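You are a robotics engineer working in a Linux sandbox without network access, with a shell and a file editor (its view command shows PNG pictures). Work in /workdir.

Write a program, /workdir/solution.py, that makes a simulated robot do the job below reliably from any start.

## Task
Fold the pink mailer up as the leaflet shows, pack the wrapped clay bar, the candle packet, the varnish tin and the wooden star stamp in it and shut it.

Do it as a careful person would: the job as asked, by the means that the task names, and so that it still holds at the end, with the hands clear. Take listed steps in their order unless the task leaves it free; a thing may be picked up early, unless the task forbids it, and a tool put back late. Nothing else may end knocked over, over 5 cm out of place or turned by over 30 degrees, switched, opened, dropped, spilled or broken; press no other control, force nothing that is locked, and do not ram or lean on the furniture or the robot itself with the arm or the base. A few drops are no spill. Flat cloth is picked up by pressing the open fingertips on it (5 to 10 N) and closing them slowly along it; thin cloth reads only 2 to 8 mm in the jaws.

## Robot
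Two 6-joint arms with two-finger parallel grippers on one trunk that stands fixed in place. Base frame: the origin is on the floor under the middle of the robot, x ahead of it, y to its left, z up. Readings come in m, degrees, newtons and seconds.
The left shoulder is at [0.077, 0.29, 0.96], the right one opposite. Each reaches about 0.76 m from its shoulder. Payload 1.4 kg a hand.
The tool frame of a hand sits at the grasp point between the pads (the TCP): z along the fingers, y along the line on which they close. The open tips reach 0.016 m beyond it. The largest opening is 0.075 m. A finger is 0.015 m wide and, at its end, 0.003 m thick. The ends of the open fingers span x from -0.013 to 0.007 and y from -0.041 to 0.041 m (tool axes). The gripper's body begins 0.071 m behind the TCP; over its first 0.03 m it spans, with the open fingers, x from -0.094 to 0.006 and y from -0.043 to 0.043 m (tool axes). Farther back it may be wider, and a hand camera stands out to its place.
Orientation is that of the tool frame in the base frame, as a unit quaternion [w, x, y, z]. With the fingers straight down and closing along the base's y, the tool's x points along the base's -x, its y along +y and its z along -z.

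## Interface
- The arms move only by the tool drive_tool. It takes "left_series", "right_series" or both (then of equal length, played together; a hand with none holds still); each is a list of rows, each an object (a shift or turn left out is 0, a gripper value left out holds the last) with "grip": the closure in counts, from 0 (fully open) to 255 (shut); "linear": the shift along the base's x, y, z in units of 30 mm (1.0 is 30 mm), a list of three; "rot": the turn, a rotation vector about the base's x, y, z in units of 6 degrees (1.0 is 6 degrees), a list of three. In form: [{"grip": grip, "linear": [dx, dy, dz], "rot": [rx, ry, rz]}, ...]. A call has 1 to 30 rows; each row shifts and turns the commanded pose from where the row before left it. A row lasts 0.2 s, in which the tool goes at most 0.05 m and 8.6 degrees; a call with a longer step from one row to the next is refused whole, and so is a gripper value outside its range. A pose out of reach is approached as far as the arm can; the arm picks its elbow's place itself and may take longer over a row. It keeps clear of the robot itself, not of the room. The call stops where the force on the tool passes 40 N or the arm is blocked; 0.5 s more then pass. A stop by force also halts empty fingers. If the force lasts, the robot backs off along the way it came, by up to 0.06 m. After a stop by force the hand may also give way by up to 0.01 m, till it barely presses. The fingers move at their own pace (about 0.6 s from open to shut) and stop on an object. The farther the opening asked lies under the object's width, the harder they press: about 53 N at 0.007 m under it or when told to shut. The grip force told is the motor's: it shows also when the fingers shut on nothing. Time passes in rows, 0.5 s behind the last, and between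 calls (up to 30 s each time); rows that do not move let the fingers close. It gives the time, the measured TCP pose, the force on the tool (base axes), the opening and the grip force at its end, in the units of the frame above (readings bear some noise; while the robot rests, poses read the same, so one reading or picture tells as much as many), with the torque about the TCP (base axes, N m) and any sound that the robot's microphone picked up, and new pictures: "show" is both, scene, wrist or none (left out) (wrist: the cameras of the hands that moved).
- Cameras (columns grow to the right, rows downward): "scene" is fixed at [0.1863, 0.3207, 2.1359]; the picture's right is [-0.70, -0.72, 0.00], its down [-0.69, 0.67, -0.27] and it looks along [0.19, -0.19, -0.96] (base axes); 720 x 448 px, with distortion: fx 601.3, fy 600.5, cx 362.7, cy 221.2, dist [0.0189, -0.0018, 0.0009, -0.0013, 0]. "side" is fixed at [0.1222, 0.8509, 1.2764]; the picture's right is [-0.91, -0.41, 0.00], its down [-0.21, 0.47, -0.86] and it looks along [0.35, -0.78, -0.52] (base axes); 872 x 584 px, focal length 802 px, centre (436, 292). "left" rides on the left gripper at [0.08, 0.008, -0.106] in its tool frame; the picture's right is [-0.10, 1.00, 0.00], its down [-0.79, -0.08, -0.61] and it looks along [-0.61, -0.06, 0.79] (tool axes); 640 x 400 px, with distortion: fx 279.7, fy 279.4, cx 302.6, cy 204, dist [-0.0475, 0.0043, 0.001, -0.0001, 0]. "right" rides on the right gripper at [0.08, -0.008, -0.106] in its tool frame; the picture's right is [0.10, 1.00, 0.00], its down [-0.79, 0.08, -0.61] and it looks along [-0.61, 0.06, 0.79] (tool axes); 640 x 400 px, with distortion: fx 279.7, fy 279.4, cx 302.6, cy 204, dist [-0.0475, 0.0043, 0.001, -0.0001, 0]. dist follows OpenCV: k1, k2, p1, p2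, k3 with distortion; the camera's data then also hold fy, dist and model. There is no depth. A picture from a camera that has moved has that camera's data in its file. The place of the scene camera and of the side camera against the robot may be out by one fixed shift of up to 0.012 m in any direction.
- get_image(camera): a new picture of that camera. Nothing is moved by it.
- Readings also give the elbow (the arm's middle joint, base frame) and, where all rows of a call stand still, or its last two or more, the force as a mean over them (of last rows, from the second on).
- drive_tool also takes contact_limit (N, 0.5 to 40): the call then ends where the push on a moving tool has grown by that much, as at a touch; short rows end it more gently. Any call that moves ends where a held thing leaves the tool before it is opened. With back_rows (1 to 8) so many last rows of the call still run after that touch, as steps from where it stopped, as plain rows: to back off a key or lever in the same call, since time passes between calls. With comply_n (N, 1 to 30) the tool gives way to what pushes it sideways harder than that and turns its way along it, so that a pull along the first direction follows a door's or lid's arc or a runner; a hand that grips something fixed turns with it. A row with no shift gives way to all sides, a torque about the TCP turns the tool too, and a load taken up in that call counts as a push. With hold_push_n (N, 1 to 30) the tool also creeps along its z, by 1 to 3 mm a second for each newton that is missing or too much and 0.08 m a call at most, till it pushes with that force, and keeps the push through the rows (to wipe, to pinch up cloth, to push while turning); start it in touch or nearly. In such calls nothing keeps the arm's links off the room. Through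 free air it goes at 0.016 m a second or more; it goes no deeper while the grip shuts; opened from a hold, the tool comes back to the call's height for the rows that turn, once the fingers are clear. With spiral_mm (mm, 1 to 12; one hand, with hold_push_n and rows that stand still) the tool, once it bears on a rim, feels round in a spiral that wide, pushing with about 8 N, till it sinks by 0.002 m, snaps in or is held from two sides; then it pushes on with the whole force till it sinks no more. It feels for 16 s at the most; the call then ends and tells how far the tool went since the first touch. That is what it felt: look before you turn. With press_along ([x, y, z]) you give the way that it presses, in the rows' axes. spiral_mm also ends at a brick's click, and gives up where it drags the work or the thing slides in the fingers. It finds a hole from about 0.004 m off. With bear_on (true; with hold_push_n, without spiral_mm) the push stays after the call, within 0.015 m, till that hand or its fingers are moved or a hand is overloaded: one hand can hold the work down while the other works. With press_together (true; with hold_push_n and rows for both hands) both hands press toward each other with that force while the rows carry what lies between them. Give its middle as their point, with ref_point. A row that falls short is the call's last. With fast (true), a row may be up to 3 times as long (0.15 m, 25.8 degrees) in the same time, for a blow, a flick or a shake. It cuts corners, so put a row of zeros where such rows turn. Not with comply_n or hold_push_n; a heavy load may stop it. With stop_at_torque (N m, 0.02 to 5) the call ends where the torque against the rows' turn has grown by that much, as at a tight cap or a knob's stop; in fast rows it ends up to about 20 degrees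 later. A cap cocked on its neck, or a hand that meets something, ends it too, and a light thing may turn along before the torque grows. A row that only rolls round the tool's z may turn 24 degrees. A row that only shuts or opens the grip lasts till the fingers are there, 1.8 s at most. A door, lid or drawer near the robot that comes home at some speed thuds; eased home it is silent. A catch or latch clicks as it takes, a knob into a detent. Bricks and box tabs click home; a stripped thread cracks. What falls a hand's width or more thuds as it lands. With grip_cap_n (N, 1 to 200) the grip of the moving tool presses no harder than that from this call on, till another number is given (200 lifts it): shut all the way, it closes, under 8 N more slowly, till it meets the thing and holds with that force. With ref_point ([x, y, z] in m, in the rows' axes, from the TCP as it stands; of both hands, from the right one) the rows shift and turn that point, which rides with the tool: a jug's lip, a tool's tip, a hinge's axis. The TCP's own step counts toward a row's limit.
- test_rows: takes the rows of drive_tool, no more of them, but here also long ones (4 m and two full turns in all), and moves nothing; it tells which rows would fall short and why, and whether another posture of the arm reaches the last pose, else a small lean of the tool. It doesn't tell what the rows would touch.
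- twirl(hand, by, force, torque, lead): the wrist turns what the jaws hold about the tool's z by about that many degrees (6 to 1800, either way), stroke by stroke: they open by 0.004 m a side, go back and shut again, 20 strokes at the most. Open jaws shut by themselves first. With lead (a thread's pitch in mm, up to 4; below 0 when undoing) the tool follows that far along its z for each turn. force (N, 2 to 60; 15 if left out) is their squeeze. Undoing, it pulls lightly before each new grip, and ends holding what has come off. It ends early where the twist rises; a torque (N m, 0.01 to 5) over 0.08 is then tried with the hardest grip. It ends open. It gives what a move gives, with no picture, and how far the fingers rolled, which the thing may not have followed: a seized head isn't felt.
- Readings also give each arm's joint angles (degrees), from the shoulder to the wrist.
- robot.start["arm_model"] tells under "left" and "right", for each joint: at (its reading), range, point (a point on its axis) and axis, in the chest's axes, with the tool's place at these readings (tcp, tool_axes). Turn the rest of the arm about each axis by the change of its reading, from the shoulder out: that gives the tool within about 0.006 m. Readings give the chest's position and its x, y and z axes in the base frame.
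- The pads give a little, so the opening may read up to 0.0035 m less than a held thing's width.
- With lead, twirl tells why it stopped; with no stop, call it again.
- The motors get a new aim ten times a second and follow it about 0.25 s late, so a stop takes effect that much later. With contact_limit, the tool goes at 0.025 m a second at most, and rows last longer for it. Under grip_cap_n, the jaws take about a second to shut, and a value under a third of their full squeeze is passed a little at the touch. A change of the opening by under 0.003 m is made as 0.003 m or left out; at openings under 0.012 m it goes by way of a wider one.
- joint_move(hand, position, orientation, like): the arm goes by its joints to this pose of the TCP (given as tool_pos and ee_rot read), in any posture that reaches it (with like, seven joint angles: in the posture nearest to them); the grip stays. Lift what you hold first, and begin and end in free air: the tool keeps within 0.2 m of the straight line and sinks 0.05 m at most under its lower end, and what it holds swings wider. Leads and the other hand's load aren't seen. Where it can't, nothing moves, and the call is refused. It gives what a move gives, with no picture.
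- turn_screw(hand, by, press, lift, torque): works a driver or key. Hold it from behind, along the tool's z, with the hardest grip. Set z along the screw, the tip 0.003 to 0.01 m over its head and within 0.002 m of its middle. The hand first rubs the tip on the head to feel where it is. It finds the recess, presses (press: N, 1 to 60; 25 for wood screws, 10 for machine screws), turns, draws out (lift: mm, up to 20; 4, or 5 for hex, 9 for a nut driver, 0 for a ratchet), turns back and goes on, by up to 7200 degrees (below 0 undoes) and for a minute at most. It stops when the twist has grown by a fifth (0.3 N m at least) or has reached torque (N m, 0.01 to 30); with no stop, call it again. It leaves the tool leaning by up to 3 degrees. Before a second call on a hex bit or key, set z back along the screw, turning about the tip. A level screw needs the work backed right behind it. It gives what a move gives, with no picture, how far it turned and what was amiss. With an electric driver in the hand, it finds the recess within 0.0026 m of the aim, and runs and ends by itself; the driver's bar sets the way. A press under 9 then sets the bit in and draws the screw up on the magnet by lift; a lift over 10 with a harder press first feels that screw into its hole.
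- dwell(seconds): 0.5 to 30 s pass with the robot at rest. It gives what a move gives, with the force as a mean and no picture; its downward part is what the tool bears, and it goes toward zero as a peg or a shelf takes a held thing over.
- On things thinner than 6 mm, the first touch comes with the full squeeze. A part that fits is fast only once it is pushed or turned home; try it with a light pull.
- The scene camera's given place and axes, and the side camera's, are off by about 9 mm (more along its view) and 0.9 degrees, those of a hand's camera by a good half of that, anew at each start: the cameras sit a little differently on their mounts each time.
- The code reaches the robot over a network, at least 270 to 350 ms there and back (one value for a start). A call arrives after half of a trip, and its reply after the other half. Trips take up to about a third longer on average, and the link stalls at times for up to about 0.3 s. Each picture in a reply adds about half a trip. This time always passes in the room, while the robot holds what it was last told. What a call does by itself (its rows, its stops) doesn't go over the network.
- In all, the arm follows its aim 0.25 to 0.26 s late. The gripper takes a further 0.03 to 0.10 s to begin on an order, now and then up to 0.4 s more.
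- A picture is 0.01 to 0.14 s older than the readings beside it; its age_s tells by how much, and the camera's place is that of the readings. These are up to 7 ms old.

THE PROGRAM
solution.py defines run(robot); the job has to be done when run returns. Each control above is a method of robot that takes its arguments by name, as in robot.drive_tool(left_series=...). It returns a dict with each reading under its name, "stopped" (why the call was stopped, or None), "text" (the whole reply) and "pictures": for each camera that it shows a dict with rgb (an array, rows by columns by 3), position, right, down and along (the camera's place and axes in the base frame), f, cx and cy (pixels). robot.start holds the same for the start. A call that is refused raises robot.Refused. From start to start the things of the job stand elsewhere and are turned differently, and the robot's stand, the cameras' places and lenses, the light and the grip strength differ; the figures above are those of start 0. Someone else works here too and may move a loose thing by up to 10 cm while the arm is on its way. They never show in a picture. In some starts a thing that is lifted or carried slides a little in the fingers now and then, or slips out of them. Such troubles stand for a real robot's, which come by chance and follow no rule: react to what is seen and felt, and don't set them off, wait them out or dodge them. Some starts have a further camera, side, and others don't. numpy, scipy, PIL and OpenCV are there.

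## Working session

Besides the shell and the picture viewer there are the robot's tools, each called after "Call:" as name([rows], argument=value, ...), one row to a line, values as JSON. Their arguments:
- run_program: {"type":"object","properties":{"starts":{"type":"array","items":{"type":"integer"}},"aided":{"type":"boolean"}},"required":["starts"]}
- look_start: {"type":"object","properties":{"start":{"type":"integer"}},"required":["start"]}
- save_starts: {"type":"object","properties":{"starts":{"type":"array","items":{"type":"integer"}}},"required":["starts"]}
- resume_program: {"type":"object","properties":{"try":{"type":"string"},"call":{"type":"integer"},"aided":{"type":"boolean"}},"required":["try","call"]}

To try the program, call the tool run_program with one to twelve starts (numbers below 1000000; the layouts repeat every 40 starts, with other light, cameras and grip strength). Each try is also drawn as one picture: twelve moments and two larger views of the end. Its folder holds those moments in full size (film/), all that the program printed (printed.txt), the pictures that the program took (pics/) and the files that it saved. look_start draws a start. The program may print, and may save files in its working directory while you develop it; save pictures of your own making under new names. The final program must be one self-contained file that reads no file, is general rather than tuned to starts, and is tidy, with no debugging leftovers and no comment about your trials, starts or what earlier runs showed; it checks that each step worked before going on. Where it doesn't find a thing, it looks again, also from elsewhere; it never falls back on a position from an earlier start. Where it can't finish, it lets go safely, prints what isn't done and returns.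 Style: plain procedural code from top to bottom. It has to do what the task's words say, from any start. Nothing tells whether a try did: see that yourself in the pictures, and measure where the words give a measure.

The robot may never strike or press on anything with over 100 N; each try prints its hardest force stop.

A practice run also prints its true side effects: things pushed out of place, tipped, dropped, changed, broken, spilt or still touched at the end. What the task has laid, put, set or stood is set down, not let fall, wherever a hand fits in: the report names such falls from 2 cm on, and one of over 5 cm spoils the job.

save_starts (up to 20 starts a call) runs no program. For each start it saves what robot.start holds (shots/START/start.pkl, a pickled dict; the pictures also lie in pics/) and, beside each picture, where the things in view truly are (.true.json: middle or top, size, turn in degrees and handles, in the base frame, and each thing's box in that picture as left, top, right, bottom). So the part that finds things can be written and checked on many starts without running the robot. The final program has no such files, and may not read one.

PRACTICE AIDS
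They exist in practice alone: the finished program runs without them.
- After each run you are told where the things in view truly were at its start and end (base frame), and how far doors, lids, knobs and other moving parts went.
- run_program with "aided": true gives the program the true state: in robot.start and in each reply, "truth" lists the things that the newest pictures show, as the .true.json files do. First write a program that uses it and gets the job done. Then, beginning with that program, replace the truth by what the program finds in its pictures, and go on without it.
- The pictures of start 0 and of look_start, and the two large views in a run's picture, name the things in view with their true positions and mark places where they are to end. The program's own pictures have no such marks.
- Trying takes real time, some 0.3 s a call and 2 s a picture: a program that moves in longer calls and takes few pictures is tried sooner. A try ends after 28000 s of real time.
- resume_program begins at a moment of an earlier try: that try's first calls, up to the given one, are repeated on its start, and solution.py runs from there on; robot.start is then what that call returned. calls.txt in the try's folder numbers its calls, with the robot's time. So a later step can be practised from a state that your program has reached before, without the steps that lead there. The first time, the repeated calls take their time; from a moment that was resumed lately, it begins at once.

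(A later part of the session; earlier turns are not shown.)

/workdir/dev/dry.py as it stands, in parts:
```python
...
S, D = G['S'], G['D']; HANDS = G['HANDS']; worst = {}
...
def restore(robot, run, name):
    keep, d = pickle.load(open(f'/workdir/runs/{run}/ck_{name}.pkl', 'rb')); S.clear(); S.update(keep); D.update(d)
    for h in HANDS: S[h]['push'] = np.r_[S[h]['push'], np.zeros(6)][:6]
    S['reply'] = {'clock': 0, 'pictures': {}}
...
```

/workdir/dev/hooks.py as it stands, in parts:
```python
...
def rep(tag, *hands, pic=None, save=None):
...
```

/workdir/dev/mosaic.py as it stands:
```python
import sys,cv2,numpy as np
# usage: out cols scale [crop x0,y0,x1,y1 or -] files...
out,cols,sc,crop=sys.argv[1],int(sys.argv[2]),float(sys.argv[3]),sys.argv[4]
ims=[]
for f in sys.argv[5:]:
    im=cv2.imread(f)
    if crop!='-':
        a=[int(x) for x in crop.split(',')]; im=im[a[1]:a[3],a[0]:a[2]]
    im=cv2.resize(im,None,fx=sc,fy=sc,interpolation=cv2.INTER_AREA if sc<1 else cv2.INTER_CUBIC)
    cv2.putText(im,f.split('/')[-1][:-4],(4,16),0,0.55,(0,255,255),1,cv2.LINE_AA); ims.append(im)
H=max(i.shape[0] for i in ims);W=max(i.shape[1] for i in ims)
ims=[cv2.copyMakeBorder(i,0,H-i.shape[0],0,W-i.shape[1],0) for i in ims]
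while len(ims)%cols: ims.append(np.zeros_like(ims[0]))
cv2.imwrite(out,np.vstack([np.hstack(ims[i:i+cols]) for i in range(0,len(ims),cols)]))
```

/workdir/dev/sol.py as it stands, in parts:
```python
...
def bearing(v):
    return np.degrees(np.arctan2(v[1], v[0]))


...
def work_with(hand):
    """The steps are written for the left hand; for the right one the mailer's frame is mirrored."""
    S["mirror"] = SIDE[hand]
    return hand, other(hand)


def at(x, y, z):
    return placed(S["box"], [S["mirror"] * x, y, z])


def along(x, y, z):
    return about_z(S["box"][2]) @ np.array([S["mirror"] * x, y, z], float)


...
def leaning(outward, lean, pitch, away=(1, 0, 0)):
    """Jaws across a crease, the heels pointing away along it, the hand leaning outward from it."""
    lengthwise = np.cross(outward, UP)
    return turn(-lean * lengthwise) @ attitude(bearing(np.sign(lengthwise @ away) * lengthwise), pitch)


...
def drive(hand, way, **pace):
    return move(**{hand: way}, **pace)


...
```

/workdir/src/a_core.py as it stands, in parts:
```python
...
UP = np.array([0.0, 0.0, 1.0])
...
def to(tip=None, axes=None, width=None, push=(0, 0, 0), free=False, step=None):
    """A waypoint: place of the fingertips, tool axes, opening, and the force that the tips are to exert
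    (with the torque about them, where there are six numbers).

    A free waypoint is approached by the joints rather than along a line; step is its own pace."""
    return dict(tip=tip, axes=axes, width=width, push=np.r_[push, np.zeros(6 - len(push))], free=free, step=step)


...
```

```bash
cd /workdir; cat dev/hooks.py dev/dry.py dev/build.py dev/e3.py
```

```text
# ======================= DEV
import sys, os, pickle, time
np.set_printoptions(precision=1, suppress=True, linewidth=220)
SHORT={'left wall top':'LT','left inner wall':'LI','left outer wall':'LO','left front ear':'LFE','left back ear':'LBE','front wall':'F','back wall':'B','left lid wing':'LW','right front ear':'RFE','lid':'LID','tuck flap':'TK','right lid wing':'RW','right back ear':'RBE','right outer wall':'RO','right wall top':'RT','right inner wall':'RI'}
D = dict(n=0, T={}, seen=[], quiet=True)
_call = call
def call(name, **arguments):
    reply = _call(name, **arguments)
    D['n'] += 1
    if reply.get('pictures') and reply.get('truth'):
        D['seen'] = [t['name'] for t in reply['truth']]
        for t in reply['truth']: D['T'][t['name']] = t
    ex = [l for l in reply['text'].split('\n') if l and not l.startswith(('left_','right_','clock','chest','left joints','right joints'))]
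    ex = [l for l in ex if not l.startswith('stops so far')]
    if name != 'get_image' and ex: print('   !', D['n'], name, ' '.join(ex)[:260])
    return reply
def dev_start(robot):
    sys.stdout = open('out.txt', 'w', buffering=1)
    for t in robot.start.get('truth') or []: D['T'][t['name']] = t
def checkpoint(name):
    keep = {k: ({a: b for a, b in v.items() if a not in ('views',)} if k in HANDS else v) for k, v in S.items() if k not in ('robot', 'reply', 'views')}
    pickle.dump((keep, D), open(f'ck_{name}.pkl', 'wb'))
    print(f'== checkpoint {name} call {D["n"]} clock {S["reply"]["clock"]:.0f}')
def restore(robot, run, name):
    sys.stdout = open('out.txt', 'w', buffering=1)
    keep, d = pickle.load(open(f'/workdir/runs/{run}/ck_{name}.pkl', 'rb'))
    S.clear(); S.update(keep); D.update(d); S.update(robot=robot, reply=robot.start)
    for h in HANDS: S[h]['push'] = np.r_[S[h]['push'], np.zeros(6)][:6]
    if 'clock' not in robot.start: call('dwell', seconds=0.5)
def tbox():
    m = D['T']['pink mailer']; return np.array([m['centre'][0]*1000, m['centre'][1]*1000, m['yaw']])
def angles():
    if 'pink mailer' not in D['T']: return ''
    m = D['T']['pink mailer']
    return f"M{tbox()} z{m['centre'][2]*1000-740:.0f} t{m['tilt']} " + ' '.join(f"{SHORT[n[12:]]}={D['T'][n]['now']:.0f}" for n in D['seen'] if n[12:] in SHORT and abs(D['T'][n]['now']) > 0.5)
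def local(p, box=None):
    box = S['box'] if box is None else box
    return (np.asarray(p) - [box[0], box[1], TABLE]) @ about_z(box[2])
def felt(h):
    arm = S[h]; q = read_joints(h); place, axes, points, lines = chain(arm, q)
    J = np.cross(lines, place + axes @ TIP - points) / 1000
    tau = np.radians(arm['aim'] - q - arm['bias']) * STIFFNESS
    w = 1 / (np.radians(arm['dead']) * STIFFNESS)
    return np.linalg.lstsq(J * w[:, None], tau * w, rcond=None)[0]
def rep(tag, *hands, pic=None, save=None):
    if pic:
        for c in pic.split():
            p = call('get_image', camera=c)['pictures'][c]
            if save: cv2.imwrite(f'{save}_{c}.png', p['rgb'][:, :, ::-1])
    o = f"[{D['n']}] {tag}"
    for h in hands:
        t, a = tip_now(h); m, b = tip_meant(h); Q = about_z(S['box'][2])
        o += f" |{h[0]} {local(t)} e{(t-m)@Q} F{(felt(h)@Q).round().astype(int)} R{(np.array(S['reply'][h+'_ft_force'])@Q).round().astype(int)} w{S['reply'][h+'_width']*1000:.0f}"
    print(o, '|', angles() if pic else '')
def B(x, y, z): return placed(S['box'], [x, y, z])
def V(x, y, z): return about_z(S['box'][2]) @ np.array([x, y, z], float)
def A(heading, pitch=0, roll=0): return attitude(S['box'][2] + heading, pitch, roll)
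def fin(p, axes, side, width, push=(0,0,0), free=False, x=6.0):
    """waypoint that puts a corner of one finger (side=+-1: tool y) at p (mailer frame)"""
    return to(B(*p) - axes @ [x, side * (width / 2 + 1.5), 0], axes, width, V(*push), free)
def fin_now(h, side, x=6.0):
    t, a = tip_now(h); return local(t + a @ [x, side * (S['reply'][h + '_width'] * 500 + 1.5), 0])
def arc(c, r, a):
    return c + r * np.cos(np.radians(a)), 1.5 + r * np.sin(np.radians(a))
def tsync(cam='scene'):
    """dev only: follow the true mailer pose"""
    if 'gauge' not in D: D['gauge'] = (S['box'].copy(), tbox()); return
    call('get_image', camera=cam)
    b0, t0 = D['gauge']; t = tbox(); da = b0[2] - t0[2]
    S['box'] = np.r_[b0[:2] + about_z(da)[:2, :2] @ (t[:2] - t0[:2]), t[2] + da]
_send = send
def send(aims, show=None, **options):
    ok = _send(aims, show, **options)
    if not ok and not D.get('tolerant'): raise RuntimeError('move fell short')
    return ok
def snap(cam, name):
    if cam in S['reply']['pictures']: cv2.imwrite(name + '.png', S['reply']['pictures'][cam]['rgb'][:, :, ::-1])
"""dry run of solution.py (with hooks + experiment): perfect robot, reports joint room and ball gaps"""
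import sys, pickle, os, numpy as np, traceback
os.makedirs('/workdir/tmp/dry', exist_ok=True); os.chdir('/workdir/tmp/dry')
G = {'__name__': 'x'}; exec(compile(open('/workdir/solution.py').read(), 'solution.py', 'exec'), G)
S, D = G['S'], G['D']; HANDS = G['HANDS']; worst = {}
def note(k, v, tag):
    if v < worst.get(k, (1e9,))[0]: worst[k] = (round(float(v), 1), tag)
def restore(robot, run, name):
    keep, d = pickle.load(open(f'/workdir/runs/{run}/ck_{name}.pkl', 'rb')); S.clear(); S.update(keep); D.update(d)
    for h in HANDS: S[h]['push'] = np.r_[S[h]['push'], np.zeros(6)][:6]
    S['reply'] = {'clock': 0, 'pictures': {}}
def where():
    return '>'.join(f'{f.name}:{f.lineno}' for f in traceback.extract_stack() if f.filename == 'solution.py' and f.name not in ('move', 'drive', 'send'))[-70:]
def send(aims, show=None, **options):
    tag = where(); qs = {h: S[h].get('dry', S[h]['aim']) for h in HANDS}; ws = {h: S[h]['width'] for h in HANDS}
    for poses in zip(*aims.values()):
        for h, (p, a, w) in zip(aims, poses):
            qs[h] = G['solve'](S[h], p, a, qs[h])[0]; ws[h] = w; S[h]['dry'] = qs[h]; S[h]['sent'] = (p, a)
            room = np.minimum(qs[h] - S[h]['limits'][:, 0], S[h]['limits'][:, 1] - qs[h]); note(f'room {h} J{room.argmin()+1}', room.min(), tag) if room.min() < 8 else 0
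        b = {h: G['balls'](S[h], qs[h], ws[h]) for h in HANDS}
        g = G['gap_between'](*b.values()); i = np.unravel_index(g.argmin(), g.shape)
        if g.min() < 25: note(f'arms {tag[-30:]}', g.min(), str(tuple(map(int, i)))+str([G['local'](b[h][k,:3]).round() for h,k in zip(HANDS,i)]))
        for h in aims:
            low = b[h][6:][b[h][6:, 2] - b[h][6:, 3] < 925]
            if len(low) and (low[:, 0] - low[:, 3]).min() < 185: note(f'body {h}', (low[:, 0] - low[:, 3]).min() - 170, tag)
    D['rows'] = D.get('rows', 0) + len(next(iter(aims.values())))
    for h in aims:
        t = G['balls'](S[h], S[h]['q'], S[h]['width'])[:-22]
        if (t[:, 2] - t[:, 3]).min() < 750: note(f'table {h}', (t[:, 2] - t[:, 3]).min() - 740, tag)
    return True
_plan = G['plan_leg']
def plan_leg(arm, start, goal, count):
    try: return _plan(arm, start, goal, count)
    except G['GiveUp']:
        tip = goal['tip'] if goal['tip'] is not None else G['true_pose'](arm, start[0])[0]
        ax = goal['axes'] if goal['axes'] is not None else G['true_pose'](arm, start[0])[1]
        print('unreachable', G['local'](tip), G['joints_for'](arm, tip, ax), 'from', start[0]); raise
G['plan_leg'] = plan_leg
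nothing = lambda *a, **k: None
G.update(restore=restore, send=send, rep=nothing, tsync=nothing, checkpoint=nothing, learn_friction=nothing, anchor=nothing, angles=lambda: '', call=lambda *a, **k: S['reply'],
         read_joints=lambda h: S[h]['q'].copy(), felt=lambda h: np.zeros(3), DRY=True, print=nothing)
try: G['run'](None)
except Exception as e: print('FAIL', repr(e), [f'{f.name}:{f.lineno}' for f in traceback.extract_tb(e.__traceback__)][1:])
print('rows', D.get('rows'))
for k, v in worst.items(): print(' ', k, v)
import sys,glob
src=''.join(open(f).read() for f in sorted(glob.glob('/workdir/src/*.py')))
open('/workdir/dev/sol.py','w').write(src)
if len(sys.argv)>1:
    src+=open('/workdir/dev/hooks.py').read()+open(sys.argv[1]).read()
open('/workdir/solution.py','w').write(src)
def run(robot):
    restore(robot,'046_start13','ears')
    hand, holder = work_with('right')
    let_go(hand); drive(hand, to(at(-170,0,150)))
    hold_down(holder, at(20,0,3), leaning(along(1,0,0),25,20))
    fold_ear(hand,-1); fold_ear(hand,1); nudge_wall(hand,1); nudge_wall(hand,-1)
    checkpoint('ears')
    clamp_ears(hand)
    let_go(holder)
    checkpoint('clamp')
    hand, holder = work_with('left')
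    roll_side(hand)
    rep('',pic='side scene',save='E'); checkpoint('side')
```

```bash
cd /workdir; export OMP_NUM_THREADS=1 OPENBLAS_NUM_THREADS=1; sed -i "s/S\['reply'\] = {'clock': 0, 'pictures': {}}/S['reply'] = {'clock': 0, 'pictures': {}, 'left_grasp_force': 0, 'right_grasp_force': 0, 'left_width': 0.003, 'right_width': 0.003, 'text': '', 'stopped': None}/" dev/dry.py; python3 dev/build.py dev/e3.py; python3 dev/dry.py; ls runs/047_start13 | head -60; cat runs/047*/out.txt | sed -E 's/ R\[[^]]*\]//g; s/ +/ /g'
```

```text
rows 381
E_scene.png
E_side.png
calls.txt
ck_set.pkl
ck_side.pkl
film
film.png
n-1_scene.png
n-1_side.png
n1_scene.png
n1_side.png
out.txt
pics
printed.txt
r170_scene.png
r170_side.png
r173_scene.png
r173_side.png
r176_scene.png
r176_side.png
r179_scene.png
r179_side.png
r182_scene.png
r182_side.png
r185_scene.png
r185_side.png
r188_scene.png
r188_side.png
s0_side.png
s1_side.png
s2_scene.png
s2_side.png
s3_side.png
solution.py
[146] nudge |l [-79.7 64.6 26.1] e[-3.7 -0.3 -3.8] F[ 2 -3 0] w0 | M[435. 7. -87.] z1 t0 LBE=80 B=92 F=67 RBE=-10 LFE=86 RFE=-1
[151] nudge |l [-78.2 -62.9 34.1] e[-2.2 2.2 4.1] F[ 2 5 -1] w0 | M[436. 7. -88.] z1 t0 LFE=86 F=92 B=78 RFE=-1 LBE=80 RBE=-10
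[153] | M[436. 7. -88.] z1 t0 F=79 B=78 RFE=-1 RBE=-10 LFE=86 LBE=80 LID=-37
[155] seat |l [-193.9 -6.3 2.8] e[ 0.4 0.5 -0.7] F[ 4 0 -9] w50 | 
[156] top |l [-188.6 0.7 32.6] e[ 0.9 -0.2 2.3] F[ 3 -1 5] w50 | 
[158] under |l [-187.8 -2.9 43.6] e[-4.7 -3.8 -8.6] F[2 0 3] w50 | M[436. 7. -88.] z1 t0 LI=6 LT=6 F=79 B=77 LO=11 RFE=-1 LFE=86 RBE=-10 LBE=80
[161] pinch |l [-152.9 1.7 49.5] e[-6.6 1.9 -4.9] F[ 2 0 -2] w2 | M[436. 7. -88.] z1 t0 LI=3 LT=4 LO=39 F=79 B=77 LBE=80 LFE=86 RFE=-1 RBE=-10
[164] upright |l [-98.8 0.9 77.8] e[5. 1.1 2.1] F[ 3 0 -6] w2 | M[436. 7. -88.] z1 t0 LI=-4 LT=-3 LO=88 F=79 LFE=89 LBE=89 B=76 RFE=-1 RBE=-10
[168] set |l [-182.6 8.3 133.2] e[-0.4 8.4 4.8] F[-2 -3 3] w40 | M[436. 7. -88.] z1 t0 F=79 B=76 LI=1 RFE=-1 RBE=-10 LT=1 LFE=86 LBE=80
== checkpoint set call 168 clock 332
[172] roll |l [-107. -2.1 62.1] e[-1.7 -2. 1.2] F[ 4 2 -2] w73 | M[436. 7. -88.] z1 t0 LT=6 LI=4 LO=90 LFE=90 LBE=90 F=79 B=74 RFE=-1 RBE=-10
[175] roll |l [-75.3 -0.5 58.9] e[-2. -0.4 -0.6] F[ 4 1 -5] w70 | M[436. 7. -88.] z1 t0 LT=42 LI=12 LO=94 LFE=116 LBE=105 F=79 B=74 RFE=-1 RBE=-10
[178] roll |l [-70.6 0.6 52.2] e[ 0.2 0.7 -1.2] F[ 3 1 -10] w53 | M[436. 7. -88.] z1 t0 LT=62 LI=29 LO=94 LFE=114 LBE=109 F=78 B=75 RFE=-1 RBE=-10
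[181] roll |l [-70. 1.2 50.3] e[3.3 1.3 9.4] F[ 2 0 -5] w44 | M[436. 7. -88.] z1 t0 LT=44 LI=68 LO=94 LFE=112 LBE=107 F=78 B=74 RFE=-1 RBE=-10
[184] roll |l [-80.5 3.7 38. ] e[-0.1 3.8 13.1] F[ 1 3 -15] w30 | M[436. 7. -88.] z1 t0 LI=104 LT=37 LO=91 LFE=95 LBE=95 F=77 B=74 RFE=-1 RBE=-10
[187] roll |l [-83.9 3.1 37. ] e[ 0.5 3.2 19. ] F[ 2 3 -16] w25 | M[436. 7. -88.] z1 t0 LT=37 LI=111 LO=90 LBE=90 LFE=90 F=77 B=75 RFE=-1 RBE=-10
[190] shut |l [-86.9 4.1 37.8] e[ 3.5 4.2 19.9] F[ 1 2 -9] w20 | M[436. 7. -88.] z1 t0 LT=40 LI=115 LO=90 LBE=89 LFE=90 F=78 B=76 RFE=-1 RBE=-10
[194] | M[436. 7. -88.] z1 t0 F=78 LI=67 B=77 LT=32 RFE=-1 LFE=86 RBE=-10 LBE=80 LO=54
== checkpoint side call 194 clock 364
```

Call:
resume_program(try="046_start13", call=142, aided=true)

```text
start 13: the program ran to its end; ended at 421 s after 80 calls; force stops 0; side effects: kit box is still touched; kit box right front ear is still touched; kit box right side is still touched; picture: runs/049_start13/film.png
truly, at the start (base frame, m): pink mailer middle [0.466, -0.103, 0.741], turned -84.0 degrees; wrapped clay bar middle [0.591, 0.197, 0.749], turned 14.0 degrees; pink mailer inside top [0.47, -0.103, 0.743], turned -84.0 degrees; candle packet middle [0.428, 0.214, 0.749], turned 76.0 degrees; varnish tin middle [0.506, -0.365, 0.749], turned 58.0 degrees; wooden star stamp middle [0.551, -0.446, 0.749], turned -12.0 degrees; pink mailer right front ear middle [0.393, -0.226, 0.741], turned to -0.0 degrees (shut 90.0, open 0.0); pink mailer front wall middle [0.381, -0.112, 0.741], turned to 0.0 degrees (shut 90.0, open 0.0); pink mailer right outer wall middle [0.478, -0.225, 0.741], turned to -0.0 degrees (shut 90.0, open 0.0); pink mailer right wall top middle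 [0.482, -0.258, 0.741], turned to 0.0 degrees (shut 90.0, open 0.0); pink mailer right inner wall middle [0.485, -0.29, 0.741], turned to 0.0 degrees (shut 90.0, open 0.0); pink mailer left front ear middle [0.37, 0.003, 0.741], turned to -0.0 degrees (shut 90.0, open 0.0); pink mailer right back ear middle [0.562, -0.209, 0.741], turned to 0.0 degrees (shut 90.0, open 0.0); pink mailer left wall top middle [0.45, 0.052, 0.741], turned to 0.0 degrees (shut 90.0, open 0.0); pink mailer left outer wall middle [0.454, 0.019, 0.741], turned to -0.0 degrees (shut 90.0, open 0.0); pink mailer left inner wall middle [0.447, 0.084, 0.741], turned to 0.0 degrees (shut 90.0, open 0.0)
truly, at the end (base frame, m): pink mailer middle [0.442, 0.007, 0.742], turned -86.0 degrees; wrapped clay bar middle [0.586, 0.223, 0.749], turned -13.0 degrees; pink mailer inside top [0.446, 0.008, 0.743], turned -86.0 degrees; candle packet middle [0.484, 0.25, 0.749], turned 120.0 degrees; varnish tin middle [0.506, -0.365, 0.749], turned 58.0 degrees; wooden star stamp middle [0.551, -0.446, 0.749], turned -12.0 degrees; pink mailer right front ear middle [0.414, -0.086, 0.771], turned to 87.0 degrees (shut 90.0, open 0.0); pink mailer right outer wall middle [0.449, -0.115, 0.742], turned to 0.2 degrees (shut 90.0, open 0.0); pink mailer right back ear middle [0.486, -0.084, 0.775], turned to 81.6 degrees (shut 90.0, open 0.0); pink mailer left inner wall middle [0.435, 0.111, 0.806], turned to 70.9 degrees (shut 90.0, open 0.0); pink mailer right wall top middle [0.451, -0.148, 0.742], turned to -0.1 degrees (shut 90.0, open 0.0); pink mailer left wall top middle [0.434, 0.137, 0.792], turned to 33.7 degrees (shut 90.0, open 0.0); pink mailer right inner wall middle [0.453, -0.18, 0.742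], turned to 0.0 degrees (shut 90.0, open 0.0); pink mailer left front ear middle [0.403, 0.097, 0.771], turned to 85.8 degrees (shut 90.0, open 0.0); pink mailer front wall middle [0.383, 0.004, 0.771], turned to 86.1 degrees (shut 90.0, open 0.0); pink mailer left back ear middle [0.475, 0.104, 0.774], turned to 79.9 degrees (shut 90.0, open 0.0)
truly, parts that move: pink mailer right front ear turns from 90 (shut) to 0 (open) degrees: -0 at the start, -1.2 to 172 on the way, 87 at the end; pink mailer front wall turns from 90 (shut) to 0 (open) degrees: 0 at the start, 0 to 92.4 on the way, 86.1 at the end; pink mailer right outer wall turns from 90 (shut) to 0 (open) degrees: -0 at the start, -0 to 0.2 on the way, 0.2 at the end; pink mailer right wall top turns from 90 (shut) to 0 (open) degrees: 0 at the start, -0.1 to 0 on the way, -0.1 at the end; pink mailer right inner wall turns from 90 (shut) to 0 (open) degrees: 0 at the start, 0 to 0 on the way, 0 at the end; pink mailer left front ear turns from 90 (shut) to 0 (open) degrees: -0 at the start, -0 to 91.8 on the way, 85.8 at the end; pink mailer right back ear turns from 90 (shut) to 0 (open) degrees: 0 at the start, -9.6 to 151.2 on the way, 81.6 at the end; pink mailer left wall top turns from 90 (shut) to 0 (open) degrees: 0 at the start, -2.9 to 64 on the way, 33.7 at the end
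```

```bash
cd /workdir; cat runs/049*/out.txt | sed -E 's/ R\[[^]]*\]//g; s/ +/ /g'; cd runs/049*; python3 ../../dev/mosaic.py ../../tmp/m.png 3 0.8 150,60,750,520 clamp_side.png $(ls r*_side.png | sed -n '3p;5p;6p;7p') E_side.png
```

```text
[151] ear 158 |r [ 52.4 -54.6 29.4] e[ -4.7 -13.1 -0.1] F[-1 -1 -2] w0 | M[437. 6. -88.] z1 t0 RFE=172 F=64 B=61 LFE=86 LBE=80 RBE=-10
[154] ear | M[437. 6. -88.] z1 t0 F=64 B=61 LFE=86 LBE=80 RFE=94
[159] ear 158 |r [56.3 55.3 37.9] e[-0.7 14. 8.4] F[-4 5 -6] w0 | M[437. 6. -88.] z1 t0 RBE=151 F=64 B=56 LFE=86 LBE=80 RFE=94
[162] ear | M[437. 6. -88.] z1 t0 F=64 LFE=86 B=59 LBE=80 RBE=83 RFE=94
[166] nudge |r [78.3 67.1 25.4] e[ 2.3 2.2 -4.5] F[-1 -5 0] w0 | M[436. 6. -89.] z1 t0 RBE=83 B=92 F=64 LBE=80 LFE=86 RFE=94
[171] nudge |r [ 78.4 -53.7 35.1] e[ 2.4 11.4 5.1] F[ 0 3 -1] w0 | M[441. 7. -86.] z1 t0 RFE=94 F=92 LFE=85 B=77 LBE=80 RBE=83
== checkpoint ears call 172 clock 341
[175] light 0.1 |r [89.7 0.3 11.9] e[-0.4 -1.5 -4. ] F[ 0 1 -4] w6 | M[441. 7. -86.] z1 t0 RFE=89 RBE=83 F=80 B=77 LFE=85 LBE=80
[177] down 5.1 |r [92.1 -0. 2.8] e[ 2. -1.9 -1.1] F[ -1 2 -18] w3 | M[441. 7. -86.] z1 t0 RFE=88 RBE=82 F=86 LFE=85 B=76 LBE=80
[180] firm 53.8 |r [92.6 -1.8 1.4] e[ 2.5 -3.6 -2.5] F[ -1 2 -21] w2 | M[441. 7. -86.] z1 t0 RFE=88 RBE=83 F=86 LFE=85 B=76 LBE=80
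== checkpoint clamp call 181 clock 357
[183] seat |l [-193.5 -6.7 2.9] e[ 0.8 0.1 -0.7] F[ 4 0 -9] w50 | 
[184] top |l [-187.7 -0.3 33.1] e[ 1.5 -1.3 2.8] F[ 1 -3 9] w50 | 
[186] under |l [-187.8 -3.1 43.3] e[-5. -4.1 -8.9] F[1 0 4] w50 | M[441. 7. -86.] z1 t0 RFE=88 LI=6 RBE=83 LT=6 LO=10 F=86 LFE=85
[189] pinch |l [-153.2 0.9 48.6] e[-6.8 1.1 -5.8] F[ 2 0 -2] w2 | M[441. 7. -86.] z1 t0 LI=4 RFE=88 LT=5 RBE=83 LO=38 LFE=85 LBE=80
[192] upright |l [-99.4 1.3 78.7] e[4.4 1.4 3. ] F[ 4 0 -6] w2 | M[440. 7. -86.] z2 t0 LI=-4 RFE=88 LT=-3 RBE=83 LO=87 LFE=89 LBE=88
[196] set |l [-182.2 8.4 133.2] e[-0. 8.5 4.8] F[-2 -3 3] w40 | M[441. 7. -86.] z1 t0 RFE=88 RBE=83 LI=1 F=86 LT=1 B=75 LO=44
== checkpoint set call 196 clock 386
[200] roll |l [-106.1 -1.5 62.2] e[-0.8 -1.4 1.2] F[ 3 1 -2] w73 | M[441. 7. -86.] z1 t0 RFE=88 LT=6 LI=5 LO=90 RBE=83 LFE=90 LBE=90
[203] roll |l [-74.2 -0.1 60.1] e[-0.9 -0. 0.7] F[ 3 0 -4] w70 | M[441. 7. -86.] z1 t0 LT=48 RFE=88 LI=12 LO=90 LFE=92 RBE=83 LBE=95
[206] roll |l [-71.9 0.3 52.8] e[-1. 0.4 -0.6] F[ 3 1 -10] w53 | M[441. 7. -86.] z1 t0 LT=64 LI=30 RFE=88 LO=90 LFE=91 RBE=83 LBE=101
[209] roll |l [-72. 0.6 34.5] e[-0.1 0.7 -3.4] F[ 0 -2 0] w47 | M[441. 7. -86.] z1 t0 LI=82 LT=48 RFE=88 LO=90 LFE=90 LBE=94 RBE=83 F=86
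[212] roll |l [-78.3 1.4 26.4] e[-2. 1.5 9.5] F[ 1 2 -15] w36 | M[441. 7. -86.] z1 t0 LI=106 LO=90 RFE=88 LT=39 LFE=90 LBE=92 RBE=83 F=86
[215] roll |l [-81.1 1.6 26. ] e[ 0.3 1.7 11.1] F[ 1 2 -9] w30 | M[441. 7. -87.] z1 t0 LI=112 LO=89 RFE=88 LT=39 LFE=89 LBE=89 RBE=83 F=86
[218] shut |l [-90.6 1.8 25.2] e[-0.2 1.9 10.2] F[ 0 1 -4] w9 | M[442. 7. -87.] z1 t0 LI=124 LO=90 LT=54 RFE=87 LFE=90 LBE=90 RBE=82
 ! 220 drive_tool stopped in row 4 (left hand): the held thing left the tool; the commanded pose is now the measured one
[222] | M[442. 7. -86.] z2 t0 RFE=87 RBE=82 LI=71 LT=34 LFE=86 F=86 LBE=80
== checkpoint side call 222 clock 420
```

View /workdir/tmp/m.png

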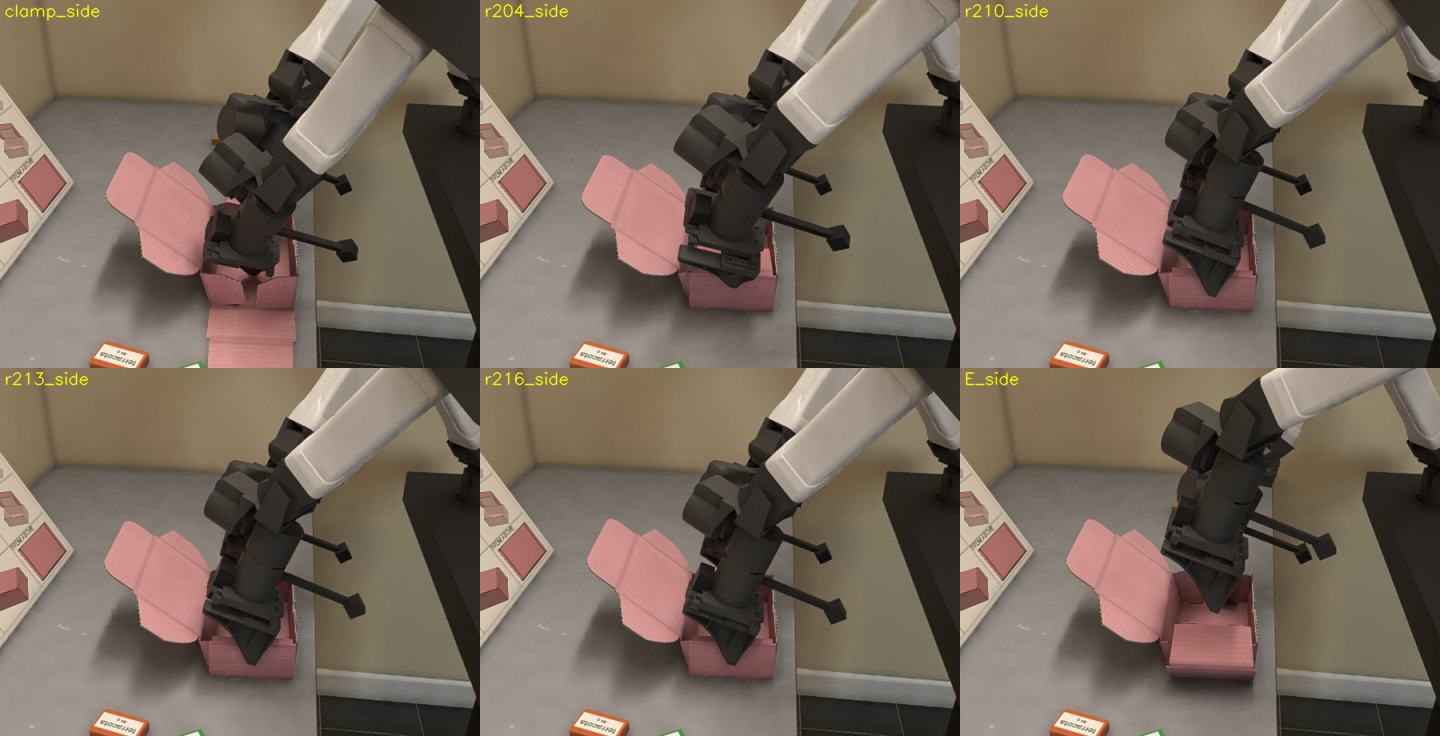

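```bash
cd /workdir
cat src/b_see.py; cat src/c_survey.py
```

```text
# ---------------------------------------------------------------- cameras

def view_of(name, picture):
    """A picture with its lens, and the best known place and axes of its camera."""
    view = dict(name=name, rgb=picture["rgb"].astype(np.float32), lens=np.array(picture.get("dist", [0.0] * 5)),
                focus=np.array([picture["f"], picture.get("fy", picture["f"])]),
                centre=np.array([picture["cx"], picture["cy"]]))
    if name in HANDS:
        view["q"] = read_joints(name)
        view["pose"] = camera_pose(S[name], view["q"])
    else:
        view["pose"] = S.get(name + " pose") or (
            np.array(picture["position"]) * 1000, square_up(np.c_[picture["right"], picture["down"], picture["along"]]))
    smooth = cv2.GaussianBlur(view["rgb"], (0, 0), 0.7)
    view["pink"], view["grey"] = smooth[..., 0] - smooth[..., 1], smooth.mean(2)
    return view


def look(name):
    return view_of(name, call("get_image", camera=name)["pictures"][name])


def project(view, points, pose=None):
    place, axes = pose or view["pose"]
    c = (np.asarray(points, float) - place) @ axes
    depth = np.maximum(c[..., 2], 1.0)
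    x, y = c[..., 0] / depth, c[..., 1] / depth
    k1, k2, p1, p2 = view["lens"][:4]
    r = np.minimum(x * x + y * y, 4.0)
    k = 1 + k1 * r + k2 * r * r
    return np.stack([x * k + 2 * p1 * x * y + p2 * (r + 2 * x * x),
                     y * k + p1 * (r + 2 * y * y) + 2 * p2 * x * y], -1) * view["focus"] + view["centre"]


def sample(image, pixels, outside=0.0):
    pixels = np.asarray(pixels, np.float32)
    return cv2.remap(image, pixels[..., 0], pixels[..., 1], cv2.INTER_LINEAR, borderValue=(outside,) * 3)


def fit(errors, x, rounds=3, soft=1.0, plain=0):
    """Least squares that ignores outliers, except among the last `plain` errors; gives x and its covariance."""
    x = np.array(x, float)
    for _ in range(rounds):
        now = errors(x)
        slopes = np.array([errors(x + 0.01 * e) - now for e in np.eye(len(x))]).T / 0.01
        step = np.zeros(len(x))
        for widen in (4, 2, 1, 1):
            weight = 1 / np.sqrt(1 + ((now + slopes @ step) / soft / widen) ** 2)
            weight[len(now) - plain:] = 1
            weighted = slopes * weight[:, None]
            normal = weighted.T @ weighted + 1e-9 * np.eye(len(x))
            step = -np.linalg.solve(normal, weighted.T @ (now * weight))
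        x += step
    return x, np.linalg.inv(normal)


# ---------------------------------------------------------------- the flat blank

HALF_OUTLINE = np.array([
    (0, -104.5), (7, -107.5), (10.5, -115.2), (91, -115.2), (92, -113.3), (117.8, -111.4), (143.3, -97.5),
    (143.3, -63), (139.5, -58.7), (153.5, -57.9), (153.5, -54.3), (217, -50.8), (217, -41), (219.7, -38.5),
    (219.7, -20.5), (217, -18), (217, 18), (219.7, 20.5), (219.7, 38.5), (217, 41), (217, 50.8), (153.5, 54.3),
    (153.5, 57.9), (139.5, 58.7), (143.3, 63), (143.3, 97.5), (117.8, 111.4), (92, 113.3), (86, 117),
    (98.7, 122.6), (109.5, 131.2), (117.5, 140.2), (124.3, 149.3), (133, 164), (133, 200.7), (84, 217.5),
    (83, 224), (78.5, 226), (78.5, 254), (76.5, 262.5), (72, 269.8), (65, 275.2), (56, 277.4), (0, 277.4)])
OUTLINE = np.vstack([HALF_OUTLINE, (HALF_OUTLINE * [-1, 1])[-2:0:-1]])


def along_edges(corners, gap=4.0):
    """Points along the longer sides of an anticlockwise polygon, and the outward normal at each."""
    points, normals = [], []
    for a, b in zip(corners, np.roll(corners, -1, 0)):
        length = np.linalg.norm(b - a)
        if length >= 7:
            count, way = max(1, int((length - 3) / gap)), (b - a) / length
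            points += [a + way * (1.5 + (i + 0.5) * (length - 3) / count) for i in range(count)]
            normals += [(way[1], -way[0])] * count
    return np.array(points), np.array(normals)


def placed(box, points):
    """From the mailer's frame to the robot's; box is its x, y and turn."""
    return np.asarray(points, float) @ about_z(box[2]).T + [box[0], box[1], TABLE]


def blank_edges(box):
    points, normals = along_edges(OUTLINE)
    rim = np.c_[points, np.full(len(points), CARD)]
    outward = np.c_[normals, np.zeros(len(points))]
    return placed(box, rim), outward @ about_z(box[2]).T, np.cross(outward, UP) @ about_z(box[2]).T


def find_edges(view, edges, pose, reach):
    """For each point of an outline, the nearest step from pink to not pink across it."""
    points, outward, along = edges
    pixels = project(view, points, pose)
    way = project(view, points + along, pose) - pixels
    across = np.c_[way[:, 1], -way[:, 0]] / (np.linalg.norm(way, axis=1)[:, None] + 1e-9)
    across *= np.sign((across * (project(view, points + outward, pose) - pixels)).sum(1))[:, None]
    offsets = np.arange(-reach - 4, reach + 4.01, 0.5)
    line = pixels[:, None] + offsets[None, :, None] * across[:, None]
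    pink, grey = sample(view["pink"], line), sample(view["grey"], line)
    drop = pink[:, 6:-10] - pink[:, 10:-6]
    clean = (pink[:, 2:-14] > 20) & (pink[:, 14:-2] < 0.55 * pink[:, 2:-14]) & (grey[:, 16:] > 0.42 * grey[:, :-16])
    offsets = offsets[8:-8]
    score = np.where(clean, drop, 0) * (1 - 0.3 * np.abs(offsets) / reach)
    best, rows = np.clip(score.argmax(1), 1, len(offsets) - 2), np.arange(len(points))
    a, b, c = drop[rows, best - 1], drop[rows, best], drop[rows, best + 1]
    found = pixels + (offsets[best] + 0.5 * np.clip(0.5 * (a - c) / np.minimum(a - 2 * b + c, -1e-3), -1, 1))[:, None] * across
    ahead = (points - pose[0]) @ pose[1]
    good = (score[rows, best] > 7) & (np.hypot(ahead[:, 0], ahead[:, 1]) < 1.6 * ahead[:, 2])
    good &= ((found > 4) & (found < np.array(view["pink"].shape[::-1]) - 5)).all(1)
    return good, found[good], across[good]


def fit_camera(view, box, reaches, spread):
    """Turn and shift a camera till the blank's outline fits its picture; gives the pose and the edges met."""
    edges, (place, axes), x = blank_edges(box), view["pose"], np.zeros(6)
    for reach in reaches:
        good, found, across = find_edges(view, edges, (place + x[3:], turn(x[:3]) @ axes), reach)
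        if good.sum() < 30:
            return None

        def errors(x):
            missed = project(view, edges[0][good], (place + x[3:], turn(x[:3]) @ axes)) - found
            return np.r_[(missed * across).sum(1), x / spread * reach / 2]
        x = fit(errors, x, 1, max(0.4, reach / 6), 6)[0]
    close = np.abs(errors(x)[:-6]) < 1
    if close.sum() < max(60, 0.7 * len(close)):
        return None
    return (place + x[3:], turn(x[:3]) @ axes), (np.nonzero(good)[0][close], found[close], across[close])


def from_above(view, image, gap, height, outside=0.0):
    """The table as a map: rows run along x and columns along y."""
    xs, ys = np.arange(-50, 1000, gap), np.arange(-800, 800, gap)
    grid = np.stack(np.meshgrid(xs, ys, [TABLE + height], indexing="ij"), -1)[:, :, 0]
    return sample(image, project(view, grid), outside), xs, ys


def pinkness(view):
    """1 on the mailer's colour, -1 on the table and its like, 0 on what may hide either."""
    red, green, blue = np.moveaxis(cv2.GaussianBlur(view["rgb"], (0, 0), 1.0) + 1, 2, 0)
    pink = (red > 1.22 * green) & (red > 70) & (blue > 0.8 * green) & (blue < 0.95 * red)
    return np.where(pink, 1.0, np.where((red > 75) & (red < 1.17 * green) & (red < 215), -1.0, 0.0)).astype(np.float32)


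def search_blank(view, gap=6.0):
    """The best match of the flat blank anywhere on the table: its pose, and the share of it that is seen."""
    chart, xs, ys = from_above(view, pinkness(view), gap, CARD)
    half = int(300 / gap)
    chart = cv2.copyMakeBorder(chart, half, half, half, half, cv2.BORDER_CONSTANT)
    best = (-1.0, None)
    for angle in range(-180, 180, 5):
        shape = np.zeros((2 * half + 1, 2 * half + 1), np.float32)
        corners = (OUTLINE @ about_z(angle)[:2, :2].T / gap + half)[:, ::-1]
        cv2.fillPoly(shape, [np.round(corners * 8).astype(np.int32)], 1.0, shift=3)
        match = cv2.matchTemplate(chart, shape, cv2.TM_CCORR) / shape.sum()
        i, j = np.unravel_index(match.argmax(), match.shape)
        best = max(best, (match[i, j], (xs[i], ys[j], angle)))
    return np.array(best[1], float), best[0]


def fit_blank(views, box, reaches=(12, 8, 5, 3, 2)):
    """Shift and turn the flat blank till its outline fits the pictures; None where it does not."""
    rim = blank_edges((0, 0, 0))[0] - [0, 0, TABLE]
    for reach in reaches:
        met = [(view, *find_edges(view, blank_edges(box), view["pose"], reach)) for view in views]
        if sum(good.sum() for _, good, _, _ in met) < 40:
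            return None

        def errors(x):
            return np.concatenate([((project(view, placed(x, rim[good])) - found) * across).sum(1)
                                   for view, good, found, across in met])
        box = fit(errors, box, 1, max(0.5, reach / 6))[0]
    return box if (np.abs(errors(box)) < 2).mean() > 0.6 else None


# ---------------------------------------------------------------- calibration

FINGER_CORNERS = np.array([[6.3, -39.0, 15.8], [6.3, 39.0, 15.8]])


def find_fingertip(grey, guess):
    """The peak of the dark finger near a pixel."""
    left, top = int(guess[0]) - 40, int(guess[1]) - 45
    patch = cv2.resize(grey[top:top + 95, left:left + 80], None, fx=4, fy=4)
    dark, light = np.percentile(patch, 6), np.percentile(patch, 65)
    count, labels, stats, _ = cv2.connectedComponentsWithStats((patch < (dark + light) / 2).astype(np.uint8))
    if count < 2 or light < 1.5 * dark:
        return None
    finger = 1 + np.argmax(stats[1:, cv2.CC_STAT_AREA])
    peak = stats[finger, cv2.CC_STAT_TOP]
    columns = np.nonzero(labels[peak + 4:peak + 12] == finger)[1]
    if peak < 2 or not 3 < len(columns) / 32 < 12:
        return None
    return np.array([left + (columns.mean() + 0.5) / 4 - 0.5, top + (peak + 1) / 4 - 0.5])


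def mounted(arm, cal):
    return arm["mount"][0] + cal[15:18], turn(cal[12:15]) @ arm["mount"][1]


def find_fingertips(hand, views):
    """The open fingertips' pixels; the brightest of several pictures has a clean background."""
    grey = np.max([view["grey"] for view in views], 0)
    tips = [find_fingertip(grey, guess) for guess in project(views[0], FINGER_CORNERS, S[hand]["mount"])]
    return None if tips[0] is None or tips[1] is None else np.array(tips)


def calibrate(sightings, fingertips, box):
    """Fit both arms' errors and the blank's pose to the edges that the hands' cameras met."""
    rim = blank_edges((0, 0, 0))[0] - [0, 0, TABLE]

    def errors(x):
        parts, cals = [], dict(zip(HANDS, (x[:18], x[18:36])))
        for view, (index, found, across) in sightings:
            pose = camera_pose(S[view["name"]], view["q"], cals[view["name"]])
            missed = ((project(view, placed(x[36:], rim[index]), pose) - found) * across).sum(1)
            parts.append(missed * np.sqrt(12 / len(index)))
        for hand, (view, pixels) in fingertips.items():
            parts.append((project(view, FINGER_CORNERS, mounted(S[hand], cals[hand])) - pixels).ravel() / 0.4)
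        return np.concatenate(parts + [x[:18] / CAL_SPREAD, x[18:36] / CAL_SPREAD])
    x = fit(errors, np.r_[S["left"]["cal"], S["right"]["cal"], box], 3, 2.0, 36 + 4 * len(fingertips))[0]
    S["left"]["cal"], S["right"]["cal"] = x[:18], x[18:36]
    return x[36:]


# ---------------------------------------------------------------- getting to know the room

SIDE = {"left": 1, "right": -1}
# For the left hand: heading off the arm's own, pitch, roll, and the camera's distance from what it looks at.
SURVEY = [(95, -22, -12, 300), (55, 8, 10, 240), (15, 28, -20, 210), (-10, 15, 22, 200),
          (-30, 40, 0, 200), (-65, 20, 20, 210), (-100, -15, 12, 260)]


def bearing(v):
    return np.degrees(np.arctan2(v[1], v[0]))


def aside(hand):
    return to(np.array([260.0, 470.0 * SIDE[hand], 980.0]), attitude(-10 * SIDE[hand], 15), free=True)


def stand_aside(*hands):
    move(**{hand: [to(np.r_[tip_meant(hand)[0][:2], max(tip_meant(hand)[0][2], 900)]), aside(hand)] for hand in hands},
         step=45, swing=8)


def viewpoint(hand, target, heading, pitch, roll, distance):
    """A waypoint from which the hand's camera sees the target, or None."""
    arm = S[hand]
    axes = attitude(bearing(target - arm["point"][0]) + heading * SIDE[hand], pitch, roll * SIDE[hand])
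    tip = target - distance * axes @ arm["mount"][1][:, 2] - axes @ (arm["mount"][0] - TIP)
    tip[2] = max(tip[2], TABLE + 55)
    tip[0] += max(0, 260 - (tip + axes @ (arm["mount"][0] - TIP))[0])
    for inward in (0, 40, 80):
        nearer = tip + inward * unit(np.r_[arm["point"][0][:2] - tip[:2], 0])
        if joints_for(arm, nearer, axes)[1] > 6:
            return to(nearer, axes, OPEN, free=True)
    return None


def glance(hand, way, **pace):
    """Move a hand and take its camera's picture there."""
    move(**{hand: way}, rest=2, show="wrist", **pace)
    learn_friction(hand)
    return view_of(hand, S["reply"]["pictures"][hand]) if hand in S["reply"]["pictures"] else look(hand)


def survey(box):
    """Look at the flat blank from many sides with each hand, to learn its pose and the arms' errors."""
    sightings, fingertips = [], {}
    for hand in HANDS:
        views = []
        for stance in SURVEY:
            way = viewpoint(hand, placed(box, [0, 40, 0]), *stance)
            if way is None:
                continue
            views.append(glance(hand, way, step=45, swing=8))
            known = sum(view["name"] == hand for view, _ in sightings)
            spread = np.array([2, 2, 2, 6, 6, 6]) if known > 1 else np.array([5, 5, 5, 20, 20, 20])
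            seen = fit_camera(views[-1], box, (30, 20, 12, 6, 3, 3), spread)
            if seen is None and not known:
                guess = search_blank(views[-1])[0]
                seen = fit_camera(views[-1], guess, (30, 20, 12, 6, 3, 3), spread)
                box = guess if seen else box
            if seen:
                sightings.append((views[-1], seen[1]))
                box = calibrate(sightings, fingertips, box)
        pixels = find_fingertips(hand, views)
        if pixels is not None:
            fingertips[hand] = (views[0], pixels)
            box = calibrate(sightings, fingertips, box)
        S[hand]["views"] = views
        print(hand, len(views), sum(view["name"] == hand for view, _ in sightings), pixels is not None, box, S[hand]["cal"])
        stand_aside(hand)
    return box
```

```bash
cd /workdir; export OMP_NUM_THREADS=1 OPENBLAS_NUM_THREADS=1
cat > dev/e3.py <<'E'
def run(robot):
    restore(robot,'047_start13','set')
    hand, holder = work_with('left')
    out = along(-1, 0, 0)
    hinge = at(-93.3, 0, 0)
    def jaws(outer, inner, push=(0, 0), **manner):
        span = np.subtract(inner, outer)
        middle = np.add(inner, outer) / 2
        return to(hinge - middle[0] * out + middle[1] * UP, leaning(out, bearing(span), 20), np.linalg.norm(span),
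                  push[1] * UP - push[0] * out, **manner)
    drive(hand, [jaws((-150, 90), (-125, 145)), jaws((-125, 20), (-100, 75)), jaws((-90, 18), (-65, 73))])
    for way in ([jaws((-60, 20), (-32, 80), (1, 0.5)), jaws((-28, 28), (4, 94), (1.5, 0)), jaws((-12, 30), (20, 88), (2, -1))],
                [jaws((-4, 30), (14, 70), (1, -4)), jaws((-4, 30), (12, 66), (0, -10))],
                [jaws((-4, 30), (12, 64), (0, -18))],
                [jaws((-4, 30), (12, 63), (0, -25))],
                [jaws((-4, 30), (12, 63), (-5, -25)), jaws((-4, 30), (12, 63), (4, -25)), jaws((-4, 30), (12, 63), (-5, -25)), jaws((-4, 30), (12, 63), (0, -25))],
                [jaws((-2, 32), (18, 62), (0, -12)), jaws((-2, 38), (22, 54), (0, -9))],
                [jaws((-2, 38), (26, 42), (0, -8))],
                [jaws((-2, 26), (30, 26), (0, -6))],
                [jaws((-2, 15), (30, 15), (0, -5))]):
        drive(hand, way, step=5, swing=4, rest=2)
        rep('roll', hand, pic='side scene', save=f'r{D["n"]}')
    drive(hand, jaws((3, 15), (3.01, 15), (0, -2)), rest=5)
    rep('shut', hand, pic='side scene', save=f'r{D["n"]}')
    D['tolerant']=True
    drive(hand, jaws((-10, 18), (17, 18)), rest=2)
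    drive(hand, jaws((-10, 120), (17, 120)))
    rep('',pic='side scene',save='E')
E
python3 dev/build.py dev/e3.py; python3 dev/dry.py
```

```text
rows 101
```

Call:
resume_program(try="047_start13", call=168, aided=true)

```text
start 13: the program ran to its end; ended at 376 s after 35 calls; force stops 0; side effects: kit box is still touched; picture: runs/050_start13/film.png
truly, at the start (base frame, m): pink mailer middle [0.466, -0.103, 0.741], turned -84.0 degrees; wrapped clay bar middle [0.591, 0.197, 0.749], turned 14.0 degrees; pink mailer inside top [0.47, -0.103, 0.743], turned -84.0 degrees; candle packet middle [0.428, 0.214, 0.749], turned 76.0 degrees; varnish tin middle [0.506, -0.365, 0.749], turned 58.0 degrees; wooden star stamp middle [0.551, -0.446, 0.749], turned -12.0 degrees; pink mailer right front ear middle [0.393, -0.226, 0.741], turned to -0.0 degrees (shut 90.0, open 0.0); pink mailer front wall middle [0.381, -0.112, 0.741], turned to 0.0 degrees (shut 90.0, open 0.0); pink mailer right outer wall middle [0.478, -0.225, 0.741], turned to -0.0 degrees (shut 90.0, open 0.0); pink mailer right wall top middle [0.482, -0.258, 0.741], turned to 0.0 degrees (shut 90.0, open 0.0); pink mailer right inner wall middle [0.485, -0.29, 0.741], turned to 0.0 degrees (shut 90.0, open 0.0); pink mailer left front ear middle [0.37, 0.003, 0.741], turned to -0.0 degrees (shut 90.0, open 0.0); pink mailer right back ear middle [0.562, -0.209, 0.741], turned to 0.0 degrees (shut 90.0, open 0.0); pink mailer left wall top middle [0.45, 0.052, 0.741], turned to 0.0 degrees (shut 90.0, open 0.0); pink mailer left outer wall middle [0.454, 0.019, 0.741], turned to -0.0 degrees (shut 90.0, open 0.0); pink mailer left inner wall middle [0.447, 0.084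, 0.741], turned to 0.0 degrees (shut 90.0, open 0.0)
truly, at the end (base frame, m): pink mailer middle [0.436, 0.007, 0.741], turned -88.0 degrees; wrapped clay bar middle [0.586, 0.223, 0.749], turned -13.0 degrees; pink mailer inside top [0.44, 0.007, 0.743], turned -88.0 degrees; candle packet middle [0.483, 0.25, 0.749], turned 119.0 degrees; varnish tin middle [0.506, -0.365, 0.749], turned 58.0 degrees; wooden star stamp middle [0.551, -0.446, 0.749], turned -12.0 degrees; pink mailer left inner wall middle [0.432, 0.128, 0.824], turned to 1.4 degrees (shut 90.0, open 0.0); pink mailer front wall middle [0.374, 0.005, 0.77], turned to 79.3 degrees (shut 90.0, open 0.0); pink mailer back wall middle [0.499, 0.009, 0.77], turned to 77.7 degrees (shut 90.0, open 0.0); pink mailer right outer wall middle [0.441, -0.116, 0.742], turned to 0.3 degrees (shut 90.0, open 0.0); pink mailer left wall top middle [0.432, 0.134, 0.793], turned to 46.5 degrees (shut 90.0, open 0.0); pink mailer right front ear middle [0.378, -0.11, 0.769], turned to -1.1 degrees (shut 90.0, open 0.0); pink mailer left front ear middle [0.396, 0.097, 0.774], turned to 85.8 degrees (shut 90.0, open 0.0); pink mailer right back ear middle [0.507, -0.105, 0.768], turned to -9.5 degrees (shut 90.0, open 0.0); pink mailer left back ear middle [0.471, 0.103, 0.774], turned to 79.9 degrees (shut 90.0, open 0.0); pink mailer left outer wall middle [0.432, 0.118, 0.766], turned to 54.0 degrees (shut 90.0, open 0.0)
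truly, parts that move: pink mailer right front ear turns from 90 (shut) to 0 (open) degrees: -0 at the start, -1.2 to -0 on the way, -1.1 at the end; pink mailer front wall turns from 90 (shut) to 0 (open) degrees: 0 at the start, 0 to 92.4 on the way, 79.3 at the end; pink mailer right outer wall turns from 90 (shut) to 0 (open) degrees: -0 at the start, -0 to 0.3 on the way, 0.3 at the end; pink mailer right wall top turns from 90 (shut) to 0 (open) degrees: 0 at the start, -0.1 to 0 on the way, -0.1 at the end; pink mailer right inner wall turns from 90 (shut) to 0 (open) degrees: 0 at the start, 0 to 0 on the way, 0 at the end; pink mailer left front ear turns from 90 (shut) to 0 (open) degrees: -0 at the start, -0 to 121.2 on the way, 85.8 at the end; pink mailer right back ear turns from 90 (shut) to 0 (open) degrees: 0 at the start, -9.5 to 0 on the way, -9.5 at the end; pink mailer left wall top turns from 90 (shut) to 0 (open) degrees: 0 at the start, -3.3 to 83.1 on the way, 46.5 at the end
```

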